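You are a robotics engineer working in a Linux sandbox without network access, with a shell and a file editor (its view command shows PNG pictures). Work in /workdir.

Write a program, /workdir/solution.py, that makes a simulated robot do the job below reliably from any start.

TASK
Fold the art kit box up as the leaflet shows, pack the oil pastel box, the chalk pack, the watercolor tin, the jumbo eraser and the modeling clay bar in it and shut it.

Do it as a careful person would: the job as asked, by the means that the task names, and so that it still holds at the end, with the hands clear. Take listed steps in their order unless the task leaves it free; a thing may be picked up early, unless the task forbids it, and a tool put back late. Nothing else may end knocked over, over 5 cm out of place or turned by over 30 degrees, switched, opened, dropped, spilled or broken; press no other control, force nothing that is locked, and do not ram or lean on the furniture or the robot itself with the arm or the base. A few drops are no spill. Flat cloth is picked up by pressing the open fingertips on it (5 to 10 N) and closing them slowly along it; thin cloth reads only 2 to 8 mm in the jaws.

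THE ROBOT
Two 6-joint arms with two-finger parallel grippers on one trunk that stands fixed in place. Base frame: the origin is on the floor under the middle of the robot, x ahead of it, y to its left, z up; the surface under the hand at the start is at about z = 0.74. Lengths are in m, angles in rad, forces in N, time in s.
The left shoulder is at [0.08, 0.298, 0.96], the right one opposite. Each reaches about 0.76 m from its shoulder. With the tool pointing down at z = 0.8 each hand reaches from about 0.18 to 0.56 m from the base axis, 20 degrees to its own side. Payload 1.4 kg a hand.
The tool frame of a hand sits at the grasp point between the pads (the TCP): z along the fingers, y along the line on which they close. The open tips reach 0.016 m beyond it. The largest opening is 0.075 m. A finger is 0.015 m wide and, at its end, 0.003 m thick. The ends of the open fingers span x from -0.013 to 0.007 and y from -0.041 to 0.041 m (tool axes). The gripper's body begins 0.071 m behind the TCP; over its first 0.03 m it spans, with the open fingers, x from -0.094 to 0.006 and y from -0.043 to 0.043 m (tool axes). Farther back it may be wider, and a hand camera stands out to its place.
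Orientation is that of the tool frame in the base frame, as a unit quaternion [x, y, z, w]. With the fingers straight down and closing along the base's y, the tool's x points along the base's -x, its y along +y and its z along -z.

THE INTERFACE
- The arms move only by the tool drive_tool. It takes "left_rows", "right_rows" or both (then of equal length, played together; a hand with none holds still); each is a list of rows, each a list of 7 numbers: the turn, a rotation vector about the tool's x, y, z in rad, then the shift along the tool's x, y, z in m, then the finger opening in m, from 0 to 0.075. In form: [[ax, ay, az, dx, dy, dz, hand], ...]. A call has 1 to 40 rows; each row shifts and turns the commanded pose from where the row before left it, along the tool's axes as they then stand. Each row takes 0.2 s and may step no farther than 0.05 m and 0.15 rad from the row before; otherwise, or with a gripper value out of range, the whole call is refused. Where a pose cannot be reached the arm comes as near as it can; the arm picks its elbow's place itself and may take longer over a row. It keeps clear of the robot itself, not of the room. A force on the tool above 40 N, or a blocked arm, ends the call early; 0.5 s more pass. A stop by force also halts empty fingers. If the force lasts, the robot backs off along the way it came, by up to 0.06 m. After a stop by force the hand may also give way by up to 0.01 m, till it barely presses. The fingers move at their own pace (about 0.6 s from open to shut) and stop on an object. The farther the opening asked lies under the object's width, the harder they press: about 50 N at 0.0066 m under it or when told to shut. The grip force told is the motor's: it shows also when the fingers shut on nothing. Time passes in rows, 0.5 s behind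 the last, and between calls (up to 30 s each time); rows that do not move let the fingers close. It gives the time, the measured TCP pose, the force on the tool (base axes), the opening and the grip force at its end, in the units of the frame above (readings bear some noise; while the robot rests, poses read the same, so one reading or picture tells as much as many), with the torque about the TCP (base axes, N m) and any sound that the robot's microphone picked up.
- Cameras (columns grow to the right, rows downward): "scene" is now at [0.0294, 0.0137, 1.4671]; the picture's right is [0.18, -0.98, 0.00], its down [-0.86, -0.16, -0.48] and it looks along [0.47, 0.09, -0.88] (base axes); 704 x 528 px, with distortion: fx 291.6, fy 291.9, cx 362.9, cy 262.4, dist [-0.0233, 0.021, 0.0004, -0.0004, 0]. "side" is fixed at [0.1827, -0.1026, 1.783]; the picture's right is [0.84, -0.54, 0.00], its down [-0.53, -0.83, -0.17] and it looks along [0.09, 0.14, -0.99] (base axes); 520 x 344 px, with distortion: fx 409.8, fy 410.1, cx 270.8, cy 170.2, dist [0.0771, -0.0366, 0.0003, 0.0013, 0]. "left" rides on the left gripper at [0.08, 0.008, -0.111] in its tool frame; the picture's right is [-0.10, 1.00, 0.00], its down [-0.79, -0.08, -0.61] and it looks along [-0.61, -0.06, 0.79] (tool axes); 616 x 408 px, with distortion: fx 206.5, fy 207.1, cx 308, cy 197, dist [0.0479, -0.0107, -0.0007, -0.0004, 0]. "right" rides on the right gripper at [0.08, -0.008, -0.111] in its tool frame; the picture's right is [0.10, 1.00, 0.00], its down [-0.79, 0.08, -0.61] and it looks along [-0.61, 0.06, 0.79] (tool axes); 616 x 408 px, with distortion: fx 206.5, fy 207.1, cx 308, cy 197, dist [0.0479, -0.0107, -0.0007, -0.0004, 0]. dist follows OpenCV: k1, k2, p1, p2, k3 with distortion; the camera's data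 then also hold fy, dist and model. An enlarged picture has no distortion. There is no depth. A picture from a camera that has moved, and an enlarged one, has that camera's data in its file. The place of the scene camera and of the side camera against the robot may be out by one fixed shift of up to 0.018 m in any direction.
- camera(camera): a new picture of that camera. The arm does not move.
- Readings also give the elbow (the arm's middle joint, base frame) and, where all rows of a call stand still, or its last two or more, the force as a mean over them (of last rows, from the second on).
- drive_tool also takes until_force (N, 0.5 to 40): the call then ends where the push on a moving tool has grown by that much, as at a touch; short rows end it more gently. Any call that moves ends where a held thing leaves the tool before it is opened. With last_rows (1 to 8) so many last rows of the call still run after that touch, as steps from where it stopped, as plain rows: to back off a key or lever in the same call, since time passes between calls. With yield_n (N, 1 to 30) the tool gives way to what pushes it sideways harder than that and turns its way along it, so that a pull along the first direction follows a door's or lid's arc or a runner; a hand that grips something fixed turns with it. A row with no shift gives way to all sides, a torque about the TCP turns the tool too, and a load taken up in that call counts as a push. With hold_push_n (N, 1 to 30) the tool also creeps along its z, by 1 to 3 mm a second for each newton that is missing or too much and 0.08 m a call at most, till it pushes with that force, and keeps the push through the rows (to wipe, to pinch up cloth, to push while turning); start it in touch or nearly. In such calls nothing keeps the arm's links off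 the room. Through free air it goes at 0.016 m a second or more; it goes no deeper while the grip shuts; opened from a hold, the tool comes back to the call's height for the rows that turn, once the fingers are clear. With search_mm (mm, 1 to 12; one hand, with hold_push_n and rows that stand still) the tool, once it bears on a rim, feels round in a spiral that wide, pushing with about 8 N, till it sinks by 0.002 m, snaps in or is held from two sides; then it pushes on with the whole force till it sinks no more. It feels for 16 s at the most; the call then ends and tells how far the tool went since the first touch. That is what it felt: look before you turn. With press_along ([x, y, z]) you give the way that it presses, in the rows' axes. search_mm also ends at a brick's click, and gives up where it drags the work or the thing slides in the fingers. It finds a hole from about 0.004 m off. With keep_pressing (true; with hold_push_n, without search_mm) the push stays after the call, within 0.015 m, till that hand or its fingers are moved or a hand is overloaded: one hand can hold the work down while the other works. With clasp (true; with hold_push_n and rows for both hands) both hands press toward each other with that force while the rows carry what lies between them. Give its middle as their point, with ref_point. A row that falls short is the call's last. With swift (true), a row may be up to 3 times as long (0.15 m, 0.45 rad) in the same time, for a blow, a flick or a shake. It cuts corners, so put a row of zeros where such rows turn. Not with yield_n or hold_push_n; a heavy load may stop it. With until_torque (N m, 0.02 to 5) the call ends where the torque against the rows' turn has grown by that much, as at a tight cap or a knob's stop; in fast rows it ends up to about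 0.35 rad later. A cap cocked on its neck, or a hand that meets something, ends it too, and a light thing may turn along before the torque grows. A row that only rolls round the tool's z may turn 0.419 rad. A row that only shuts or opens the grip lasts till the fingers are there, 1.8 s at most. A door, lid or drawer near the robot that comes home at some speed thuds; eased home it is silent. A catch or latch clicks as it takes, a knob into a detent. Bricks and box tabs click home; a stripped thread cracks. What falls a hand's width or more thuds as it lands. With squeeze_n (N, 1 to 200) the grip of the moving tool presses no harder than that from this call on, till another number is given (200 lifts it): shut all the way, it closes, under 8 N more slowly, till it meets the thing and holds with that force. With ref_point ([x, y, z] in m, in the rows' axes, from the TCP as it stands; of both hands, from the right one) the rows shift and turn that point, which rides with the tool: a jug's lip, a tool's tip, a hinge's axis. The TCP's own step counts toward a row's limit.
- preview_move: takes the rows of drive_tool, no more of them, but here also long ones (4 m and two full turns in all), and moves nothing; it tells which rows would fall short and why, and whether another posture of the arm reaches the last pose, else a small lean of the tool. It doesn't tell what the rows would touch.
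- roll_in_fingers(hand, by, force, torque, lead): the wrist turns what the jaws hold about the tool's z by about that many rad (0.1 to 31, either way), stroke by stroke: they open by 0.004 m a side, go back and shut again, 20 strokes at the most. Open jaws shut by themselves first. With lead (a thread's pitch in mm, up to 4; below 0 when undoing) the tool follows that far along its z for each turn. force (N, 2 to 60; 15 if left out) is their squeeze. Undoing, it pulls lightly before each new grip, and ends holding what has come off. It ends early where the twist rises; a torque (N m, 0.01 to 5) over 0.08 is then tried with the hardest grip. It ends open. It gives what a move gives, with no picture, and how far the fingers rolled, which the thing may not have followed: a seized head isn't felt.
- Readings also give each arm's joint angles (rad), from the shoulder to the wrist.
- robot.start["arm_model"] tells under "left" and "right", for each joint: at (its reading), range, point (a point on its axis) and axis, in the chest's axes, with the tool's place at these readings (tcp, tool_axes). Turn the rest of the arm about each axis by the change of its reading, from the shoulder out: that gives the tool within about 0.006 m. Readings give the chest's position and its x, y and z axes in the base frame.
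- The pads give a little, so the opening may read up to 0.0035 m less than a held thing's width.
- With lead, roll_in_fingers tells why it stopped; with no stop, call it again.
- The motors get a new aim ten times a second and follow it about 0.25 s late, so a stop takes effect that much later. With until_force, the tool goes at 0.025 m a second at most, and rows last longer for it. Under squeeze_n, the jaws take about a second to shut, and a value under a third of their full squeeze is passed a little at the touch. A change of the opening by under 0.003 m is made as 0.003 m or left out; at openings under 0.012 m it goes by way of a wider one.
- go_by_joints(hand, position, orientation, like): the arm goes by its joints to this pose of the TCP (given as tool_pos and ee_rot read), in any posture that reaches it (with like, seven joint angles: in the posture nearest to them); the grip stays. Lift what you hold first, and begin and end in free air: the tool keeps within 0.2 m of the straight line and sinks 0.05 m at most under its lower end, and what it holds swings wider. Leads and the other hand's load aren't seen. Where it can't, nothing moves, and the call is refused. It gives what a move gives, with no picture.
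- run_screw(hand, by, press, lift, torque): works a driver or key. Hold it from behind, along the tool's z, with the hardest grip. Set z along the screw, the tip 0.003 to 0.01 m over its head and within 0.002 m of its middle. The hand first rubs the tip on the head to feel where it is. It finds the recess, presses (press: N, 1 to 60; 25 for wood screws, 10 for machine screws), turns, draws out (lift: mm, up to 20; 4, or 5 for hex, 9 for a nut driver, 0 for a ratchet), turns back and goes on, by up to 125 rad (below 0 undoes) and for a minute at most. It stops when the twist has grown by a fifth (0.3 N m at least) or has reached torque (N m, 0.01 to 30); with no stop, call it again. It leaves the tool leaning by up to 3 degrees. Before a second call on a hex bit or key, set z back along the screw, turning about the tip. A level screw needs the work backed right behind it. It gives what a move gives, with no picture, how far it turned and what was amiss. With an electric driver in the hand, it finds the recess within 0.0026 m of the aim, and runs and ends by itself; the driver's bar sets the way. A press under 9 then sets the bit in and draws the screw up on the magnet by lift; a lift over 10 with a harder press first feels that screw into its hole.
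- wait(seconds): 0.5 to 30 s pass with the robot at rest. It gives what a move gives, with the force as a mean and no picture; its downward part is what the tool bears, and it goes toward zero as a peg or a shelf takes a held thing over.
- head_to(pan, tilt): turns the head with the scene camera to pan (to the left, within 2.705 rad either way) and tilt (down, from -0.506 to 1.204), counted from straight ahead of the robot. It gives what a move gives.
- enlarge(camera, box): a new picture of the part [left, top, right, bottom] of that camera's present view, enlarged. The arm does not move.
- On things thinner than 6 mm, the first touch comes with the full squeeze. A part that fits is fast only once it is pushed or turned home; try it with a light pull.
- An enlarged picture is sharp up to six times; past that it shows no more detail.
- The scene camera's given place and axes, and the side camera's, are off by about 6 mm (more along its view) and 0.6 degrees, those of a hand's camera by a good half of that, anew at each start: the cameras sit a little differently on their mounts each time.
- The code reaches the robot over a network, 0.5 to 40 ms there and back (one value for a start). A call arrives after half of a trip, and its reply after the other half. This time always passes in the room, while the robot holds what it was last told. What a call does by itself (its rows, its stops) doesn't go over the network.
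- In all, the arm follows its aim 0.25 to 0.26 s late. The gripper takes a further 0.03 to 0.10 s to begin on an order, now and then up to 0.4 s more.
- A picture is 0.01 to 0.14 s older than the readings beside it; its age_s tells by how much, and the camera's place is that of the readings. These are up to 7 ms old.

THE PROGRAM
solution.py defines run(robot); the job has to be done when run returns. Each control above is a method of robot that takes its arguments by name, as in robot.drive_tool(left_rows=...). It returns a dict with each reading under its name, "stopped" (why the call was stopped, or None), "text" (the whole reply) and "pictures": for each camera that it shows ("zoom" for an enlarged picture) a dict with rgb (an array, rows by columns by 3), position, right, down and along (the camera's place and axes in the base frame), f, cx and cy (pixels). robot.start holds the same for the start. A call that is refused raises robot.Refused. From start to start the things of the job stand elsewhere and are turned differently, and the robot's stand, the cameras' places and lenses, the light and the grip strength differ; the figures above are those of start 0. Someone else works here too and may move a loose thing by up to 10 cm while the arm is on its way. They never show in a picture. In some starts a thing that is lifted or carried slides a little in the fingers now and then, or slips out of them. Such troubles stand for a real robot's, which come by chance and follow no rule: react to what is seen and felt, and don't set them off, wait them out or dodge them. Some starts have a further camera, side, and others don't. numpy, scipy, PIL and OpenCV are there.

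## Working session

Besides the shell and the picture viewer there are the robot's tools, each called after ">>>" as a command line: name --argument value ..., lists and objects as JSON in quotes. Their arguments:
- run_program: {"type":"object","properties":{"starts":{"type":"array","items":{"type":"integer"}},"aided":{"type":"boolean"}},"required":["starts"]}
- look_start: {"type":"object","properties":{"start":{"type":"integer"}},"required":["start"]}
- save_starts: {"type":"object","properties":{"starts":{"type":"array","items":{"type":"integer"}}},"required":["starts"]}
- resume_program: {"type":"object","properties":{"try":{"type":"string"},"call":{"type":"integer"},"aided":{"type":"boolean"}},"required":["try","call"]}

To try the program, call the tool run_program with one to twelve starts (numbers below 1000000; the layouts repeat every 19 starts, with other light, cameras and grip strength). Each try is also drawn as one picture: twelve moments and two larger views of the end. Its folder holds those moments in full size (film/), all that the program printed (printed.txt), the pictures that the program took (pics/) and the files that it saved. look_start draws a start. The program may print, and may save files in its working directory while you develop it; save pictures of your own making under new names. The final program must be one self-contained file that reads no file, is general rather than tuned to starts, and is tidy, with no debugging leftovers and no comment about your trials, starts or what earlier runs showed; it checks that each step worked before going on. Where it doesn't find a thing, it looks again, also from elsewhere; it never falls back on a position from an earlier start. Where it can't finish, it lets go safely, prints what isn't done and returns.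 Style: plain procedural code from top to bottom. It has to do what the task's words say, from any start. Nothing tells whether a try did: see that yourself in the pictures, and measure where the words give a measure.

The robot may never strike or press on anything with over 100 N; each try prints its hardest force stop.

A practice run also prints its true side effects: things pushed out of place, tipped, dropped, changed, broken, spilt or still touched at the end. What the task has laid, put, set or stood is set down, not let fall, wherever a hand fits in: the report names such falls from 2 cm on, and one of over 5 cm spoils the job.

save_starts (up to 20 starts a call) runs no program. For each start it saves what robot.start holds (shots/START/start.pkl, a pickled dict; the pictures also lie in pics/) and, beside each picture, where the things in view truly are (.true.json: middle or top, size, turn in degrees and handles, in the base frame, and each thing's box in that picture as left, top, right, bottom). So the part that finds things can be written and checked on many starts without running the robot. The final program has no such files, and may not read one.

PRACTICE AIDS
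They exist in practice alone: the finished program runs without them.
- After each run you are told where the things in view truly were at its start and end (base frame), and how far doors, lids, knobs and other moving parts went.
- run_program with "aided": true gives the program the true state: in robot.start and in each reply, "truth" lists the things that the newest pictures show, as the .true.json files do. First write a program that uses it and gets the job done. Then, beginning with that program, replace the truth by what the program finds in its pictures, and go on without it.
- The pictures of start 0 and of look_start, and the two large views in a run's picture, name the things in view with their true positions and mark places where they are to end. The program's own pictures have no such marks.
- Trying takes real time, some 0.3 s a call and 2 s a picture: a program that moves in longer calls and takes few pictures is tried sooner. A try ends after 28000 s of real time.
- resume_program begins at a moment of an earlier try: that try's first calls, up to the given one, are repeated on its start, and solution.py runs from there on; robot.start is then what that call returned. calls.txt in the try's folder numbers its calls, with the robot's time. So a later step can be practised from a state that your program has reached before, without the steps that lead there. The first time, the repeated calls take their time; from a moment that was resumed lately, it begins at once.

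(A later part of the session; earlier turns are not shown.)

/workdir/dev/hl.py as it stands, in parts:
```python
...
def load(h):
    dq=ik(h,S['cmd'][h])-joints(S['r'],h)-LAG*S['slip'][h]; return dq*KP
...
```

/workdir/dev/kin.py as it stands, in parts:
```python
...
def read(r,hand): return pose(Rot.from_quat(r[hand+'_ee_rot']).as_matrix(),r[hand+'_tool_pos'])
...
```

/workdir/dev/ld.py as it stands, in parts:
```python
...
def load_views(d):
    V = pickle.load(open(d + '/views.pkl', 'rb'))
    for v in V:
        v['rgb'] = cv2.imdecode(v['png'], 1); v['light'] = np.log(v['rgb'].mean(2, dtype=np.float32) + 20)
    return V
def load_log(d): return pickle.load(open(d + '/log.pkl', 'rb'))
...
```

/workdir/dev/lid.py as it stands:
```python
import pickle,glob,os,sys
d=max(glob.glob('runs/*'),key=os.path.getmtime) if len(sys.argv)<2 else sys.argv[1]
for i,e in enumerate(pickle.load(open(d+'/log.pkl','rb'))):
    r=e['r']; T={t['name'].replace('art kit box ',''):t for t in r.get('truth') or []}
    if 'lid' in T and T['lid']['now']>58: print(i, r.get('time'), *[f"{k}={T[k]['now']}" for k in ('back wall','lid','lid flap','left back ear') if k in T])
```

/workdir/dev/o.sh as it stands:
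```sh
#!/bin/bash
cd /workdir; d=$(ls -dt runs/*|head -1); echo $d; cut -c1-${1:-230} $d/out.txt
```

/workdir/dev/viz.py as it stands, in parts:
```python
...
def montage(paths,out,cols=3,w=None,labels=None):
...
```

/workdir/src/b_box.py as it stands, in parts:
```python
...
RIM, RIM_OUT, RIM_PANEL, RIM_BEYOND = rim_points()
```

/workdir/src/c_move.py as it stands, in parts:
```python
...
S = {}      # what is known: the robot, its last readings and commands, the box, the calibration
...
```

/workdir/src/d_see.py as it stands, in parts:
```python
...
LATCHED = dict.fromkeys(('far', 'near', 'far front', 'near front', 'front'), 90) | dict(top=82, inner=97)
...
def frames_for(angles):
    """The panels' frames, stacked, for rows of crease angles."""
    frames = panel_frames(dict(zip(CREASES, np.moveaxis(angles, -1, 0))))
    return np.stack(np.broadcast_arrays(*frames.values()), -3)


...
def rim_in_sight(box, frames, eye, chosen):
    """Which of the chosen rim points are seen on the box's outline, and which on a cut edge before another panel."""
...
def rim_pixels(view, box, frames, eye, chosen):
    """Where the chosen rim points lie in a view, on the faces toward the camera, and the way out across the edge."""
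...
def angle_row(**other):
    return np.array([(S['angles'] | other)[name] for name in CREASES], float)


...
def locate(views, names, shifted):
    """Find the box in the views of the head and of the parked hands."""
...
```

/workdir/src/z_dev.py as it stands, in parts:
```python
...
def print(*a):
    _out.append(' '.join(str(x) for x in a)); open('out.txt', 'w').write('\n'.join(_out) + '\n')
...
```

>>> resume_program --try "runs/097_start9" --call 601 --aided true

```text
start 9: the program ran to its end; ended at 899 s after 35 calls; force stops 0; side effects: none; picture: runs/101_start9/film.png
truly, at the start (base frame, m): art kit box middle [0.394, -0.123, 0.741], turned 172.0 degrees; oil pastel box middle [0.494, 0.243, 0.754], turned -76.0 degrees; art kit box inside top [0.394, -0.125, 0.743], turned 172.0 degrees; chalk pack middle [0.416, 0.239, 0.755], turned -80.0 degrees; watercolor tin middle [0.347, 0.213, 0.753], turned -76.0 degrees; jumbo eraser middle [0.281, 0.212, 0.754], turned -80.0 degrees; modeling clay bar middle [0.227, 0.188, 0.755], turned -76.0 degrees; art kit box right side middle [0.257, -0.105, 0.741], turned to 0.0 degrees (shut 90.0, open 0.0); art kit box right front ear middle [0.273, 0.012, 0.741], turned to -0.0 degrees (shut 90.0, open 0.0); art kit box front wall middle [0.41, -0.006, 0.741], turned to -0.0 degrees (shut 90.0, open 0.0); art kit box wall top middle [0.414, 0.024, 0.741], turned to -0.0 degrees (shut 90.0, open 0.0); supplies mat middle [0.366, 0.223, 0.742], turned -78.0 degrees; art kit box right back ear middle [0.242, -0.221, 0.741], turned to 0.0 degrees (shut 90.0, open 0.0); art kit box inner wall middle [0.418, 0.053, 0.741], turned to -0.0 degrees (shut 90.0, open 0.0); art kit box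 back wall middle [0.378, -0.24, 0.741], turned to -0.0 degrees (shut 90.0, open 0.0); art kit box left front ear middle [0.546, -0.025, 0.741], turned to -0.0 degrees (shut 90.0, open 0.0)
truly, at the end (base frame, m): art kit box middle [0.433, -0.075, 0.741], turned 158.0 degrees; oil pastel box middle [0.494, 0.243, 0.754], turned -76.0 degrees; art kit box inside top [0.433, -0.077, 0.743], turned 158.0 degrees; chalk pack middle [0.416, 0.239, 0.755], turned -80.0 degrees; watercolor tin middle [0.347, 0.213, 0.753], turned -76.0 degrees; jumbo eraser middle [0.281, 0.212, 0.754], turned -80.0 degrees; modeling clay bar middle [0.227, 0.188, 0.755], turned -76.0 degrees; supplies mat middle [0.366, 0.223, 0.742], turned -78.0 degrees; art kit box wall top middle [0.467, 0.007, 0.795], turned to 83.4 degrees (shut 90.0, open 0.0); art kit box front wall middle [0.468, 0.01, 0.768], turned to 89.5 degrees (shut 90.0, open 0.0); art kit box inner wall middle [0.465, 0.003, 0.769], turned to 95.8 degrees (shut 90.0, open 0.0); art kit box lid flap middle [0.463, -0.001, 0.766], turned to 85.4 degrees (shut 90.0, open 0.0); art kit box right side middle [0.33, -0.033, 0.768], turned to 89.6 degrees (shut 90.0, open 0.0); art kit box right lid wing middle [0.335, -0.04, 0.77], turned to 98.0 degrees (shut 90.0, open 0.0); green school t-shirt middle [0.678, 0.244, 0.772], its own corners (two of the hem, then the upper outer ends) [[0.599, 0.24, 0.741], [0.671, 0.248, 0.741], [0.727, 0.146, 0.741], [0.623, 0.321, 0.741]], the middle of its top edge [0.762, 0.221, 0.745], 20% lying open; art kit box back wall middle [0.399, -0.161, 0.768], turned to 87.8 degrees (shut 90.0, open 0.0)
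truly, parts that move: art kit box right side turns from 90 (shut) to 0 (open) degrees: 0 at the start, 0 to 89.6 on the way, 89.6 at the end; art kit box right front ear turns from 90 (shut) to 0 (open) degrees: -0 at the start, -0 to 89.6 on the way, 89.6 at the end; art kit box front wall turns from 90 (shut) to 0 (open) degrees: -0 at the start, -0 to 89.8 on the way, 89.5 at the end; art kit box wall top turns from 90 (shut) to 0 (open) degrees: -0 at the start, -0 to 83.4 on the way, 83.4 at the end; art kit box right back ear turns from 90 (shut) to 0 (open) degrees: 0 at the start, 0 to 90 on the way, 90 at the end; art kit box inner wall turns from 90 (shut) to 0 (open) degrees: -0 at the start, -0 to 98.3 on the way, 95.8 at the end; art kit box back wall turns from 90 (shut) to 0 (open) degrees: -0 at the start, -0 to 90.5 on the way, 87.8 at the end; art kit box left front ear turns from 90 (shut) to 0 (open) degrees: -0 at the start, -0 to 89.6 on the way, 89.6 at the end
```

```bash
cd /workdir; dev/o.sh 200 | cut -c1-260; python3 dev/lid.py
```

```text
runs/101_start9
== 851.8 {'back': 88, 'lid': 94, 'flap': 86}
plan [17 -331 40] [[-0.98, -0.0, 0.21], [-0.17, 0.57, -0.8]]
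plan [0 115 37] [[-0.98, -0.0, -0.21], [0.19, -0.37, -0.91]]
2 push |l [-4 92 30] e[-4 -6 -8] F[-0 1 1] w0 |r [18 -297 66] e[-2 2 1] F[1 -2 1] w52 |box [3 -4 2] -32 0 lid=22
3 lid |l [-3 92 30] e[-3 -6 -7] F[0 1 1] w0 |r [20 -62 77] e[0 0 -3] F[0 2 -3] w52 |box [4 -4 1] -30 0 far_back=90 near_back=90 back=90 lid=53
4 slide |l [-3 100 28] e[-3 2 -9] F[0 -1 0] w0 |r [25 -55 78] e[5 -3 -5] F[-1 6 -2] w34 |box [8 5 2] -28 0 top=81 lid=50
5 slide |l [-3 103 27] e[-3 5 -10] F[0 -1 1] w0 |r [27 -31 89] e[7 0 -3] F[-1 3 -0] w0 |box [13 9 1] -25 0 top=83 inner=96 lid=53
6 slide |l [-3 103 27] e[-3 5 -10] F[0 -1 1] w0 |r [25 -1 103] e[5 -1 -2] F[-1 3 -1] w0 |box [15 8 2] -24 0 lid=58
7 dip |l [-1 133 87] e[-1 -2 -6] F[0 0 0] w68 |r [25 3 102] e[5 6 3] F[-0 1 -2] w0 |box [15 11 1] -23 0 lid=59
8 sweep |l [-3 86 72] e[-3 11 -20] F[-0 -3 3] w68 |r [23 3 104] e[3 6 6] F[-0 2 -4] w0 |box [12 12 1] -22 0 lid=57 flap=102
9 down |l [-3 81 65] e[-3 7 -22] F[-1 -2 5] w68 |r [23 4 102] e[3 3 12] F[-0 4 -6] w0 |box [12 12 1] -22 0 lid=58 flap=110
10 down |l [-4 83 57] e[-4 9 -17] F[-1 -3 4] w68 |r [23 7 99] e[3 3 18] F[-1 6 -10] w0 |box [12 12 1] -22 0 lid=62
11 down |l [-7 89 47] e[-7 13 -26] F[-0 -4 3] w68 |r [22 11 90] e[2 5 18] F[-0 6 -10] w0 |box [12 12 1] -22 0 lid=67 flap=106
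12 down |l [-9 92 49] e[-9 11 -23] F[0 -3 3] w68 |r [23 12 81] e[3 5 16] F[-0 4 -10] w0 |box [12 12 1] -22 0 lid=74 flap=105
13 home |l [-0 110 78] e[-0 -2 -3] F[0 0 0] w68 |r [24 11 54] e[4 3 0] F[-0 1 -7] w0 |box [14 10 1] -22 0 back=88 lid=94 flap=86
14 leave |l [-2 118 110] e[-2 -2 -9] F[-1 1 2] w68 |r [20 6 107] e[0 -0 -1] F[0 -0 1] w0 |box [13 9 1] -22 0 
look 0 @18 m0.91 0.433 -0.070 -21 back=85(88) lid=83(94) flap=84(85) near_back=85(90) | err [1 1] -0.9
20 end 
end t 899.4
box 0.433 -0.075 -22 far=90 near=90 far_front=90 near_front=90 far_back=90 near_back=90 front=90 top=83 inner=96 back=88 lid=94 far_wing=97 near_wing=98 flap=85 {'kit': '[433 -75]', 'pastel': '[494 24
7 871.2 back wall=90.5 lid=59.0 lid flap=57.6
9 875.9 back wall=90.5 lid=58.3 lid flap=110.0
10 877.8 back wall=90.2 lid=61.6 lid flap=110.3
11 879.4 back wall=90.4 lid=67.3 lid flap=106.1
12 880.9 back wall=90.0 lid=73.9 lid flap=104.9
13 884.0 back wall=87.8 lid=94.4 lid flap=85.5
14 886.0 back wall=87.8 lid=94.4 lid flap=85.4 left back ear=89.7
```

```bash
cd /workdir; cat src/d_see.py; cat dev/looks2.py; cat dev/viz.py
```

```text
# ---------------------------------------------------------------- seeing
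# A view is an enlarged picture with the true pose of its camera ('eye'). The box is found in views by
# laying its edges over them. What is fitted is a row of numbers; several rows are tried at once.

CREASES = list(PANELS)[1:]
LATCHED = dict.fromkeys(('far', 'near', 'far front', 'near front', 'front'), 90) | dict(top=82, inner=97)


def nudge(x):
    """Poses for rows of six numbers: a turn in degrees and a shift in mm."""
    R = Rotation.from_rotvec(np.radians(x[..., :3]).reshape(-1, 3)).as_matrix()
    return pose(R.reshape(x.shape[:-1] + (3, 3)), x[..., 3:] / 1000)


def slid(T, x):
    """The pose T, slid over the table by rows of three numbers: u and v in mm and a turn in degrees."""
    return T @ pose(turn(2, np.radians(x[..., 2])), x[..., :3] * [0.001, 0.001, 0])


def grid(*ranges):
    return np.stack(np.meshgrid(*ranges, indexing='ij'), -1).reshape(-1, len(ranges))


def span(reach, step):
    return np.arange(-reach, reach + step / 2, step)


def camera_pose(picture):
    R = Rotation.from_matrix(np.column_stack([picture[k] for k in ('right', 'down', 'along')]))
    return pose(R.as_matrix(), picture['position'])


def pixels(view, points, eye):
    """Where points of the room lie in a view, as column and row."""
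    rays = carry(np.linalg.inv(eye), points)
    return rays[..., :2] / np.maximum(rays[..., 2:], 0.01) * view['f'] + [view['cx'], view['cy']]


def take_view(camera, points):
    """A picture of the part of a camera's field that holds these points of the room."""
    whole = S['lens'][camera]
    eye = true_pose(camera) @ S['mount'][camera] if camera in HANDS else S['mount'][camera]
    size, spots = whole['size'], pixels(whole, points, eye)
    low = np.clip(spots.min(0) - 8, 0, size * 0.8)
    high = np.clip(spots.max(0) + 8, low + size * 0.2, size)
    view = dict(call('enlarge', camera=camera, box=[int(n) for n in (*low, *high)])['pictures']['zoom'], camera=camera, eye=eye)
    view['light'] = np.log(view['rgb'].mean(2, dtype=np.float32) + 20)
    view['scale'] = view['f'] / np.linalg.norm(np.mean(points, 0) - eye[:3, 3]) / 1000      # pixels for a mm
    if camera in HANDS:
        view['joints'] = joints_under_load(camera)
    return view


def in_picture(view, spots):
    """Which of these pixels are in the view and not hidden by the camera's own gripper."""
    x, y = np.moveaxis((spots - [view['cx'], view['cy']]) / view['f'], -1, 0)
    free = (np.abs(x) > np.minimum(0.2 + y, 0.65)) | (view['camera'] not in HANDS)
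    return free & ((spots > 3) & (spots < np.array(view['light'].shape[::-1]) - 3)).all(-1)


def sample(image, spots):
    x, y = np.moveaxis(np.clip(spots - 0.5, 0, np.array(image.shape[::-1]) - 1), -1, 0)
    return map_coordinates(image, [y, x], order=1)


def frames_for(angles):
    """The panels' frames, stacked, for rows of crease angles."""
    frames = panel_frames(dict(zip(CREASES, np.moveaxis(angles, -1, 0))))
    return np.stack(np.broadcast_arrays(*frames.values()), -3)


def eye_over_panels(box, frames, eye):
    """The camera's place against each panel, as if that lay flat in the blank."""
    return carry(np.linalg.inv(frames), 1000 * carry(np.linalg.inv(box), eye[..., :3, 3])[..., None, :])


def rim_in_sight(box, frames, eye, chosen):
    """Which of the chosen rim points are seen on the box's outline, and which on a cut edge before another panel."""
    eyes = eye_over_panels(box, frames, eye) - CARD / 2 * Z
    inner = eyes[..., 2] > 0
    own, beyond = RIM_PANEL[chosen], RIM_BEYOND[chosen]
    seen, backed = (beyond < 0) | (inner[..., own] != inner[..., beyond]), False
    points = carry(frames[..., own, :, :], RIM[chosen])
    for k in range(len(PANELS)):
        flat = (points - frames[..., k, None, :3, 3]) @ frames[..., k, :3, :3] - CARD / 2 * Z
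        e = eyes[..., k, None, :]
        share = flat[..., 2] / (flat[..., 2] - e[..., 2] + 1e-9)
        in_line = (own != k) & (beyond != k) & (share < 1) & (panel_at(flat + share[..., None] * (e - flat)) == k)
        seen, backed = seen & ~(in_line & (share > 0.003)), backed | in_line & (share < -0.003)
    return seen & ~backed, seen & backed & (beyond < 0)


def rim_pixels(view, box, frames, eye, chosen):
    """Where the chosen rim points lie in a view, on the faces toward the camera, and the way out across the edge."""
    own = RIM_PANEL[chosen]
    inner = eye_over_panels(box, frames, eye)[..., own, 2:] > CARD / 2
    face = RIM[chosen] + np.where(inner, 0.5, -0.5) * CARD * Z
    eye = (np.linalg.inv(box) @ eye)[..., None, :, :]
    spots, ahead = (pixels(view, carry(frames[..., own, :, :], p) / 1000, eye)
                    for p in (face, face + np.cross(Z, RIM_OUT[chosen])))
    return spots, unit((ahead - spots)[..., ::-1] * [-1, 1] + 1e-9) * np.where(inner, 1, -1)


def contrast(view, spots, ways, blur):
    """How well (1 at most) the picture gets darker across these edge points, within about `blur` mm."""
    sigma = max(blur * view['scale'], 0.8)
    if blur not in view:
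        view[blur] = cv2.GaussianBlur(view['light'], (0, 0), sigma * 0.7)
    step = sample(view[blur], spots - sigma * ways) - sample(view[blur], spots + sigma * ways)
    return np.clip(step / 0.25, -0.4, 1)


def streak(view, spots, ways, blur):
    """How well (1 at most) a line of any shade runs through these points, within about `blur` mm."""
    shades = [sample(view['light'], spots + k * max(blur, 3) * view['scale'] * ways) for k in np.linspace(-1, 1, 7)]
    return np.minimum(np.abs(np.diff(shades, axis=0)).sum(0) / 0.6, 1)


def support(view, box, angles, eye, blur, chosen):
    """How well a view bears out each of these boxes, sets of angles or camera poses."""
    frames = frames_for(angles)
    outer, inner = rim_in_sight(box.reshape(-1, 4, 4).mean(0), frames, eye.reshape(-1, 4, 4).mean(0), chosen)
    ever = (outer | inner).reshape(-1, len(chosen)).any(0)
    spots, ways = rim_pixels(view, box, frames, eye, chosen[ever])
    marks = (contrast(view, spots, ways, blur) - 0.3) * outer[..., ever]
    if inner.any():
        marks += (streak(view, spots, ways, blur) - 0.4) * inner[..., ever]
    return (marks * in_picture(view, spots)).sum(-1)


def best_of(rows, score):
    return rows[np.concatenate([score(part) for part in np.array_split(rows, len(rows) // 1000 + 1)]).argmax()]


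def edge_misses(view, spots, ways, reach):
    """How far (pixels) beyond these points the picture's edge lies, and whether there is one within `reach` mm."""
    reach = max(reach * view['scale'], 2)
    steps = np.linspace(-reach, reach, 33)
    drop = sum(side * sample(view['light'], spots[:, None] + (steps[:, None] - side * 0.8) * ways[:, None]
                             + aside * ways[:, None, ::-1] * [1, -1]) for side in (1, -1) for aside in (-1.5, 0, 1.5)) / 3
    best = (np.minimum(drop, 0.3 + drop / 3) * np.exp(-(steps / reach) ** 2)).argmax(1)
    weight = np.maximum(drop, 0) ** 2 * (np.abs(steps - steps[best, None]) < 1.2)
    return weight @ steps / (weight.sum(1) + 1e-9), drop[np.arange(len(best)), best] > 0.05


def settle(views, model, x, mean, spread, reaches):
    """Change x till the edges of model(x) = (box, angles, eyes) lie on those in the views."""
    for reach in reaches:
        box, angles, eyes = model(x + np.r_[[0 * x], np.diag(spread) / 100])
        frames, slopes, misses = frames_for(angles), [], []
        for view, eye in zip(views, eyes):
            seen = np.flatnonzero(rim_in_sight(box[0], frames.reshape(-1, len(PANELS), 4, 4)[0], eye[0], np.arange(len(RIM)))[0])
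            spots, ways = rim_pixels(view, box, frames, eye, seen)
            miss, found = edge_misses(view, spots[0], ways[0], reach)
            found &= in_picture(view, spots[0])
            slopes.append(100 * ((spots[1:] - spots[0]) * ways[0]).sum(-1).T[found] / view['scale'])
            misses.append(miss[found] / view['scale'])
        slopes, misses, change = np.concatenate(slopes), np.concatenate(misses), 0 * x
        for tolerance in np.array([1, 0.5, 0.25, 0.2]) * reach:
            weighted = slopes.T / (1 + ((misses - slopes @ change) / tolerance) ** 2) / 4
            change = np.linalg.solve(weighted @ slopes + np.eye(len(x)), weighted @ misses + (mean - x) / spread)
        x = x + change * spread
    return x


def box_points(*states):
    """Points of the room that the box spans, as it stands and with these other angles."""
    return in_room(np.concatenate([carry(frames_for(angle_row(**state))[RIM_PANEL], RIM) for state in ({}, *states)]))


def angle_row(**other):
    return np.array([(S['angles'] | other)[name] for name in CREASES], float)


def table_view():
    return take_view('scene', grid([0.17, 0.75], [-0.62, 0.42], [S['box'][2, 3]]))


def search_box(views, reach, degrees, names=()):
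    """Look for the box within so many mm and degrees of where it was; what hangs on these creases counts less."""
    shaken = frames_for(angle_row() + 10 * np.isin(CREASES, names)) - frames_for(angle_row())
    unsure = np.abs(shaken).max((1, 2))[RIM_PANEL] > 0
    for blur, every, rows in ((9, 4, grid(span(reach, 12), span(reach, 12), span(degrees, 4))),
                              (3, 2, grid(span(12, 3), span(12, 3), span(4, 1)))):
        chosen = np.flatnonzero(np.arange(len(RIM)) % (every * (1 + 3 * unsure)) == 0)
        S['box'] = slid(S['box'], best_of(rows, lambda x: sum(
            support(v, slid(S['box'], x), angle_row(), v['eye'], blur, chosen) for v in views)))


def search_angles(views, names):
    """Try these creases through their ranges, a few at a time, with a liking for the angles that are expected."""
    lid = grid(np.arange(0, 100, 6.), np.arange(0, 196, 3.))
    groups = {('front', 'top', 'inner'): np.r_[grid(np.arange(0, 71, 5.), np.arange(0, 91, 10.), [2]), [[90, 82, 97]]],
              ('back', 'lid'): (lid @ [[1, -1], [0, 1]])[np.abs(lid[:, 1] - lid[:, 0] - 47) < 54]}
    groups |= {(name,): grid(np.arange(-44, 112, 4.)) for name in CREASES if not any(name in group for group in groups)}
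    for group in [group for group in groups if set(group) & set(names)]:
        now = angle_row()
        rows = np.tile(now, (len(groups[group]) + 1, 1))
        rows[1:, [CREASES.index(name) for name in group]] = groups[group]
        every = 1 + int(np.log10(len(rows)) - 1)
        best = best_of(rows, lambda rows: -np.abs(rows - now).sum(1) / 10 + every * sum(
            support(v, S['box'], rows, v['eye'], 1 + 1.5 * every, np.arange(0, len(RIM), every)) for v in views))
        S['angles'] = S['angles'] | dict(zip(CREASES, best))


def refine_box(views, names):
    """Fit the box's place and angles closely, and the hand cameras' poses with them, which are returned."""
    def model(x):
        return slid(S['box'], x), x[:, 3:17], [view['eye'] @ nudge(x[:, 17 + 6 * k:23 + 6 * k]) for k, view in enumerate(views)]

    mean = np.r_[0, 0, 0, angle_row(), np.zeros(6 * len(views))]
    creases = np.where(np.isin(CREASES, names), 4, np.where(np.abs(angle_row()) < 0.5, 0.05, 1))
    spread = np.r_[10, 10, 3, creases, [0.05] * 3, [0.3] * 3, ([0.2] * 3 + [1.2] * 3) * len(HANDS)]
    box, angles, eyes = model(settle(views, model, mean, mean, spread, (7, 5, 3.5, 2.5))[None])
    S['box'], S['angles'] = box[0], S['angles'] | dict(zip(CREASES, angles[0]))
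    return [eye[0] for eye in eyes]


def match(views, eyes):
    """The share of the box's outline along which the views show a change of colour."""
    frames, found = frames_for(angle_row()), []
    for view, eye in zip(views, eyes):
        outline = np.flatnonzero(rim_in_sight(S['box'], frames, eye, np.arange(len(RIM)))[0])
        spots, ways = rim_pixels(view, S['box'], frames, eye, outline)
        sigma = max(2 * view['scale'], 0.8)
        colours = cv2.split(cv2.GaussianBlur(np.log(view['rgb'].astype(np.float32) + 20), (0, 0), 0.7 * sigma))
        steps = [sample(colour, spots - sigma * ways) - sample(colour, spots + sigma * ways) for colour in colours]
        found += list(np.abs(steps).max(0)[in_picture(view, spots)] > 0.09)
    return sum(found) / max(len(found), 250)


def locate(views, names, shifted):
    """Find the box in the views of the head and of the parked hands."""
    if shifted:
        search_box(views, 24, 8, names)
    search_angles(views, names)
    eyes = refine_box(views, names)
    skew = {view['camera']: S['skew'][view['camera']] @ np.linalg.inv(view['eye']) @ eye for view, eye in zip(views[1:], eyes[1:])}
    return dict(match=match(views, eyes), box=S['box'], angles=S['angles'], skew=skew)


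def box_views(points):
    views = [take_view(camera, np.r_[points - 0.02, points + 0.02]) for camera in ('scene', *HANDS)]
    return views[:1] + [dict(view, eye=view['eye'] @ S['skew'][view['camera']]) for view in views[1:]]


def look(names=(), expected={}):
    """From the parked hands and the head, see where the box is and how far these creases are folded.
    It is sought where and as it should be, then all over the table."""
    park()
    fixed = LATCHED if S['angles']['inner'] > 80 else {}
    box, old, views = S['box'], S['angles'] | fixed, box_views(box_points(expected))
    fits = []
    for angles, reach in [(old | expected, 24), (old | expected, 0), (old | expected, 144)] + [(old, 144)] * bool(expected):
        S.update(box=box, angles=angles)
        if reach > 100:
            search_box([table_view(), *views[1:]], reach, 44, names)
            moved = distance(S['box'], box)[0] > 0.02
            fit = locate(box_views(box_points(old, expected)) if moved else views, [name for name in CREASES if name not in fixed], True)
        else:
            fit = locate(views, names, reach > 0)
        fits.append((fit['match'] - 0.04 * (reach > 100), fit))
        if fits[-1][0] > 0.86:
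            break
    rating, fit = max(fits, key=lambda fit: fit[0])
    S.update(fit if rating > 0.7 else dict(box=box, angles=old))
    if rating <= 0.7:
        raise Trouble('the box is not to be seen')


def find_leaflet(view):
    """The leaflet's foot is the straight line beyond the blank that is bright behind and dark in front."""
    def steps(rows, ys):
        foot = carry(slid(S['box'], rows)[:, None], grid([0], ys, [0.005]))
        spots = pixels(view, foot, view['eye'])
        return contrast(view, spots, np.array([0, 1]), 6) * in_picture(view, spots) * (panel_at(in_box(foot + 0.008 * U)) < 0)

    turned = np.degrees(np.arctan2(S['box'][1, 0], S['box'][0, 0]))
    rows = grid(np.arange(130, 400, 3.), [0], span(40, 2))
    rows = np.c_[heading(rows[:, 2:] - turned)[:, :2] * rows[:, :1], rows[:, 2] - turned]
    row = best_of(rows, lambda rows: steps(rows, span(0.25, 0.01)).sum(1))
    ys = span(0.5, 0.01)
    runs = label(median_filter(steps(row[None], ys)[0], 9) > 0.3)[0]
    ys = ys[runs == np.bincount(runs, runs > 0).argmax()]
    S['leaflet'], S['leaflet width'] = slid(S['box'], row) @ pose(np.eye(3), ys.mean() * V), np.ptp(ys) + 0.02


# ---------------------------------------------------------------- calibrating

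def view_stops(hand, tips, points, count):
    """Unlike postures, with the fingertips at one of these places, from which a hand's camera sees the points."""
    tilts = [-Z] + [swing(t, -Z, heading(a)) for t in (18, 36) for a in range(0, 360, 45)]
    R = np.array([axes(z, heading(a)) for z in tilts for a in range(0, 360, 30)])
    T = pose(R, tips[:, None] - R @ TIP).reshape(-1, 4, 4)
    q = joints_for(hand, T)
    c = balls(hand, q, 0)
    rays = carry(np.linalg.inv(T @ S['mount'][hand])[:, None], points)
    x, y = np.moveaxis(rays[..., :2] / np.maximum(rays[..., 2:], 0.01), -1, 0)
    sight = ((np.abs(x) < 1.4) & (y > -0.9) & (np.abs(x) > 0.2 + y) & (y < 0.4)).mean(1)
    sight *= (margin(q) > 0.12) & (room_around(c) > 0.045) & (c[..., 2] - RADII > TABLE + 0.07).all(1)
    good = sight >= min(0.45, sight.max())
    T, q = T[good], q[good] * [3, 3, 2, 2, 2, 1]
    apart, chosen = cdist(q, q), [sight[good].argmax()]
    while len(chosen) < count:
        chosen.append(apart[chosen].min(0).argmax())
    return [dict(parked(hand), T=T[k]) for k in sorted(chosen, key=lambda k: q[k, 5])]


def fit_calibration(views):
    """Find the joints' errors, the cameras' mounts and the blank's place from these views of the flat blank."""
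    def model(x):
        arms = dict(zip(HANDS, np.moveaxis(x[:, 9:45].reshape(-1, 2, 3, 6), 0, 2)))
        mounts = {h: S['mount'][h] @ nudge(arms[h][2]) for h in HANDS} | {'scene': S['mount']['scene'] @ nudge(x[:, 3:9])}
        eyes = []
        for k, view in enumerate(views):
            eye, h = mounts[view['camera']], view['camera']
            if h in HANDS:
                q = view['joints']
                eye = tool_at(h, q + np.radians(arms[h][0] + arms[h][1] * weight_torques(h, q))) @ eye
            eyes.append(eye @ nudge(x[:, 45 + 6 * k:51 + 6 * k]))
        return slid(S['box'], x), angle_row(), eyes

    mean = np.r_[np.zeros(9), np.tile(np.r_[np.zeros(6), np.degrees(SAG), np.zeros(6)], 2), np.zeros(6 * len(views))]
    arm = [2] * 6 + [0.01, 0.05, 0.05, 0.15, 0.15, 0.1] + [0.35] * 3 + [3] * 3
    spread = np.r_[30, 30, 3, [0.6] * 3, [12] * 3, arm, arm, ([0.06] * 3 + [0.3] * 3) * len(views)]
    x, tries = mean.copy(), grid(span(10, 1.25), span(10, 1.25), span(5, 2.5), [0], [0], span(20, 20))
    for k, eye in enumerate(model(mean[None])[2]):
        if views[k]['camera'] in HANDS:
            x[45 + 6 * k:51 + 6 * k] = best_of(tries, lambda rows: support(
                views[k], S['box'], angle_row(), eye @ nudge(rows), 5, np.arange(0, len(RIM), 3)))
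    x = settle(views, model, x, mean, spread, (12, 12, 8, 6, 4, 3, 2.5, 2.5))
    box, _, eyes = model(x[None])
    S['box'], S['mount']['scene'] = box[0], S['mount']['scene'] @ nudge(x[3:9])
    for h, (offset, sag, mount) in zip(HANDS, x[9:45].reshape(2, 3, 6)):
        S['offset'][h], S['sag'][h], S['mount'][h] = np.radians(offset), np.radians(sag), S['mount'][h] @ nudge(mount)
    return x, eyes


def calibrate():
    """Find the flat blank and the leaflet, and learn from the blank how the arms and cameras truly stand."""
    park()
    call('head_to', pan=-0.15, tilt=1.12)
    S['mount']['scene'] = camera_pose(call('camera', camera='scene')['pictures']['scene'])
    for _ in range(3):
        table = table_view()
        search_box([table], 240, 60)
        find_leaflet(table)
        views = [take_view(camera, box_points()) for camera in ('scene', *HANDS)]
        for hand in HANDS:
            for p in view_stops(hand, in_room(grid([-100, 0, 90], [-220, -110, 0, 110], [90, 150])), box_points()[RIM_BEYOND < 0][::8], 9):
                travel({hand: p})
                views.append(take_view(hand, box_points()))
            travel({hand: parked(hand)})
        before, table = S['box'], table_view()
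        search_box([table], 144, 44)
        if np.all(np.array(distance(before, S['box'])) < [0.007, 0.04]):
            break
    S['dev'] = fit_calibration(views)[0]
    find_leaflet(dict(table, eye=S['mount']['scene']))
    for h in HANDS:
        S['aim'][h]['T'] = true_pose(h)


def begin(robot):
    S.update(robot=robot, reading=robot.start, told={}, aim={}, slip={}, box=pose(np.eye(3), [0.42, -0.12, TABLE]),
             angles=dict.fromkeys(PANELS, 0), offset=dict.fromkeys(HANDS, np.zeros(6)), sag=dict.fromkeys(HANDS, SAG),
             floor=dict.fromkeys(HANDS, 0), skew=dict.fromkeys(HANDS, np.eye(4)), supplies={}, packed=set(), missed=set(), failures=0, dice=np.random.default_rng(0))
    S['lens'] = {camera: dict(f=p['f'], cx=p['cx'], cy=p['cy'], size=np.array(p['rgb'].shape[1::-1]))
                 for camera, p in robot.start['pictures'].items()}
    S['mount'] = {h: np.linalg.inv(read_pose(h)) @ camera_pose(robot.start['pictures'][h]) for h in HANDS}
    for h in HANDS:
        start_from_reading(h)
"""replay the looks of some runs offline through look() itself (first three views only)"""
exec(open('/workdir/dev/ld.py').read())
import os
quiet=os.environ.get('Q'); tot=0; nbad=0; ms=[]
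def park(): pass
for d in sys.argv[1:]:
    d,_,sel=d.partition(':'); L=load_log(d); W=load_views(d); K=pickle.load(open(d+'/looks.pkl','rb')); S.update(L[-1]['S']); S['skew']=dict.fromkeys(HANDS,np.eye(4)); S['match']=1; print(d)
    for i,k in enumerate(K):
        if sel and i not in eval(sel) or k['truebox'] is None or k['views'][1]-k['views'][0]<3: continue
        e=dict(k['expected']); names=k.get('names') or list(e)
        if e.get('back')==30 and e.get('lid')==27 and not os.environ.get('OLD'): e=dict(back=20,lid=23)
        old=k['old']|{n:K[i-1]['true'][n] for n in CREASES if i and abs(k['old'][n]-K[i-1]['true'][n])>7}
        S['box']=k['oldbox']; S['angles']=old; vs=W[k['views'][0]:k['views'][1]]; used=[]
        def take_view(c,p): return vs[('scene','left','right').index(c)]
        def table_view(): used.append(1); return vs[3] if len(vs)>3 else vs[0]
        t=time.time()
        try: look(names,e)
        except Trouble as x: print(i,x)
        T=k['true']; tot+=time.time()-t
        d_=np.linalg.inv(k['gauge']@k['truebox'])@S['box']; ms.append(S['match'])
        bad=[n for n in CREASES if abs(S['angles'][n]-T[n])>6]; nbad+=len(bad)
        if bad or not quiet or used or np.abs(d_[:2,3]).max()>0.003: print(i,f"m{S['match']:.2f} {time.time()-t:.1f}s",'wide'*len(used),' '.join(f"{n.replace(' ','_')}={a:.0f}({T[n]:.0f})" for n,a in S['angles'].items() if n!='floor' and (n in e and not quiet or n in bad)),'err',ints(d_[:2,3]*1000),round(np.degrees(d_[1,0]),1))
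print('n',len(ms),'bad',nbad,'time',round(tot),'match',np.percentile(ms,[0,10,50]))
import json, numpy as np, cv2, pickle, glob
from PIL import Image
def load(path):
    p=json.load(open(path.replace('.png','.json')))
    for k in ['position','right','down','along']: p[k]=np.array(p[k],float)
    p['rgb']=np.array(Image.open(path).convert('RGB'))
    return p
def project(p,P):
    d=np.asarray(P,float)-p['position']
    z=d@p['along']; x=d@p['right']/z; y=d@p['down']/z
    if 'dist' in p:
        k1,k2,p1,p2,k3=p['dist']; r2=x*x+y*y; s=1+k1*r2+k2*r2*r2+k3*r2**3
        x,y=x*s+2*p1*x*y+p2*(r2+2*x*x), y*s+p1*(r2+2*y*y)+2*p2*x*y
    return np.stack([p['cx']+p['f']*x,p['cy']+p.get('fy',p['f'])*y],-1)
def montage(paths,out,cols=3,w=None,labels=None):
    ims=[Image.open(q).convert('RGB') if isinstance(q,str) else Image.fromarray(q) for q in paths]
    if w: ims=[im.resize((w,int(im.height*w/im.width)),Image.LANCZOS) for im in ims]
    W=max(i.width for i in ims); H=max(i.height for i in ims)
    M=Image.new('RGB',(W*cols,H*((len(ims)+cols-1)//cols)))
    from PIL import ImageDraw
    for j,im in enumerate(ims):
        d=ImageDraw.Draw(im); t=labels[j] if labels else (paths[j].split('/')[-1] if isinstance(paths[j],str) else '')
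        d.rectangle([0,0,7*len(t),12],fill='black'); d.text((2,0),t,fill='yellow')
        M.paste(im,((j%cols)*W,(j//cols)*H))
    M.save(out)
```

View /workdir/runs/101_start9/film.png

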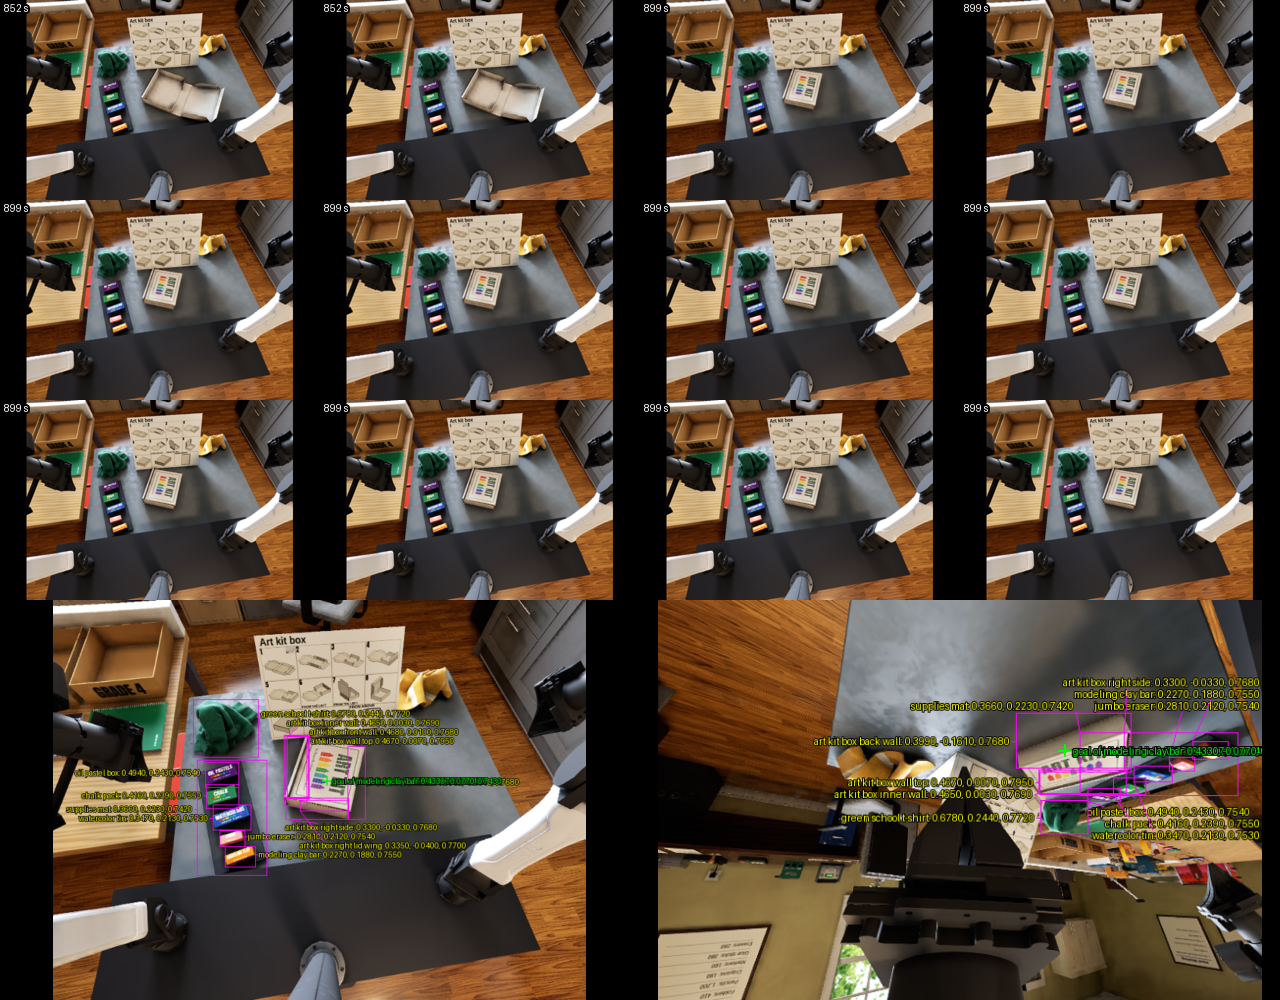

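```bash
cd /workdir; cat > /tmp/t30.py <<'P'
exec(open('/workdir/dev/ld.py').read())
d='runs/101_start9'; L=load_log(d); W=load_views(d); K=pickle.load(open(d+'/looks.pkl','rb')); S.update(L[-1]['S']); k=K[0]
vs=W[k['views'][0]:k['views'][1]]
for names in (['back','lid','flap'],[]):
    S['box']=k['oldbox']; S['angles']=k['old']|LATCHED|k['expected']
    f=locate(vs,names,True); print(names,round(f['match'],3),{n:round(f['angles'][n]) for n in ('back','lid','flap')})
ims=[]
for v in vs:
    im=v['rgb'].copy(); fr=frames_for(angle_row()); o,i=rim_in_sight(S['box'],fr,v['eye'],np.arange(len(RIM)))
    for m,c in ((o,(255,0,0)),(i,(0,0,255))):
        if m.any():
            for p in rim_pixels(v,S['box'],fr,v['eye'],np.flatnonzero(m))[0]: cv2.circle(im,(int(p[0]),int(p[1])),1,c,-1)
    ims.append(im)
sys.path.insert(0,'dev'); import viz; viz.montage(ims,'/tmp/m.png',3,520)
P
python3 /tmp/t30.py; cat dev/ld.py
```

```text
['back', 'lid', 'flap'] 0.95 {'back': 87, 'lid': 85, 'flap': 92}
[] 0.975 {'back': 87, 'lid': 94, 'flap': 86}
# load the src files with a start-9 calibration, for offline planning
import sys, numpy as np
exec(''.join(open(f'/workdir/src/{n}.py').read() for n in ('a_arm', 'b_box', 'c_move', 'd_see', 'e_fold', 'f_pack', 'g_main')))
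np.set_printoptions(precision=2, suppress=True, linewidth=200)
def ints(a): return '[' + ' '.join(f'{x:.0f}' for x in a) + ']'
S['offset'] = {h: np.zeros(6) for h in HANDS}
S['sag'] = {h: np.radians([0, 0.1, 0.1, 0.5, 0, 0]) for h in HANDS}
S['packed'] = set(); S['supplies'] = {}; S['leaflet'] = pose(np.eye(3), [0.9, 0, 0.74]); S['leaflet width'] = 0.4
S['failures'] = 0; S['dice'] = np.random.default_rng(0)
S['floor'] = {'left': 0, 'right': 0}
def place(x, y, a): S['box'] = pose(turn(2, np.radians(a)), [x, y, 0.74])
DONE = {'far': 90, 'near': 90, 'far front': 90, 'near front': 90, 'far back': 83, 'near back': 83, 'front': 90, 'top': 82, 'inner': 98}
S['angles'] = {n: 0 for n in PANELS} | DONE
import pickle, time, copy, glob
def load_views(d):
    V = pickle.load(open(d + '/views.pkl', 'rb'))
    for v in V:
        v['rgb'] = cv2.imdecode(v['png'], 1); v['light'] = np.log(v['rgb'].mean(2, dtype=np.float32) + 20)
    return V
def load_log(d): return pickle.load(open(d + '/log.pkl', 'rb'))
def drawn(v, box, row, eye, w=None):
    fr = frames_for(row); seen = np.flatnonzero(np.any(rim_in_sight(box, fr, eye, np.arange(len(RIM))), 0)); sp, ways = rim_pixels(v, box, fr, eye, seen)
    c = contrast(v, sp, ways, 2); ok = in_picture(v, sp); im = cv2.resize(v['rgb'], None, fx=2, fy=2, interpolation=cv2.INTER_CUBIC)
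    for p, k in zip(sp[ok], c[ok]): cv2.circle(im, (int(p[0] * 2), int(p[1] * 2)), 2, (0, 255, 0) if k > 0.3 else (255, 0, 0), -1)
    return im
sys.path.insert(0, '/workdir/dev'); from viz import montage
```

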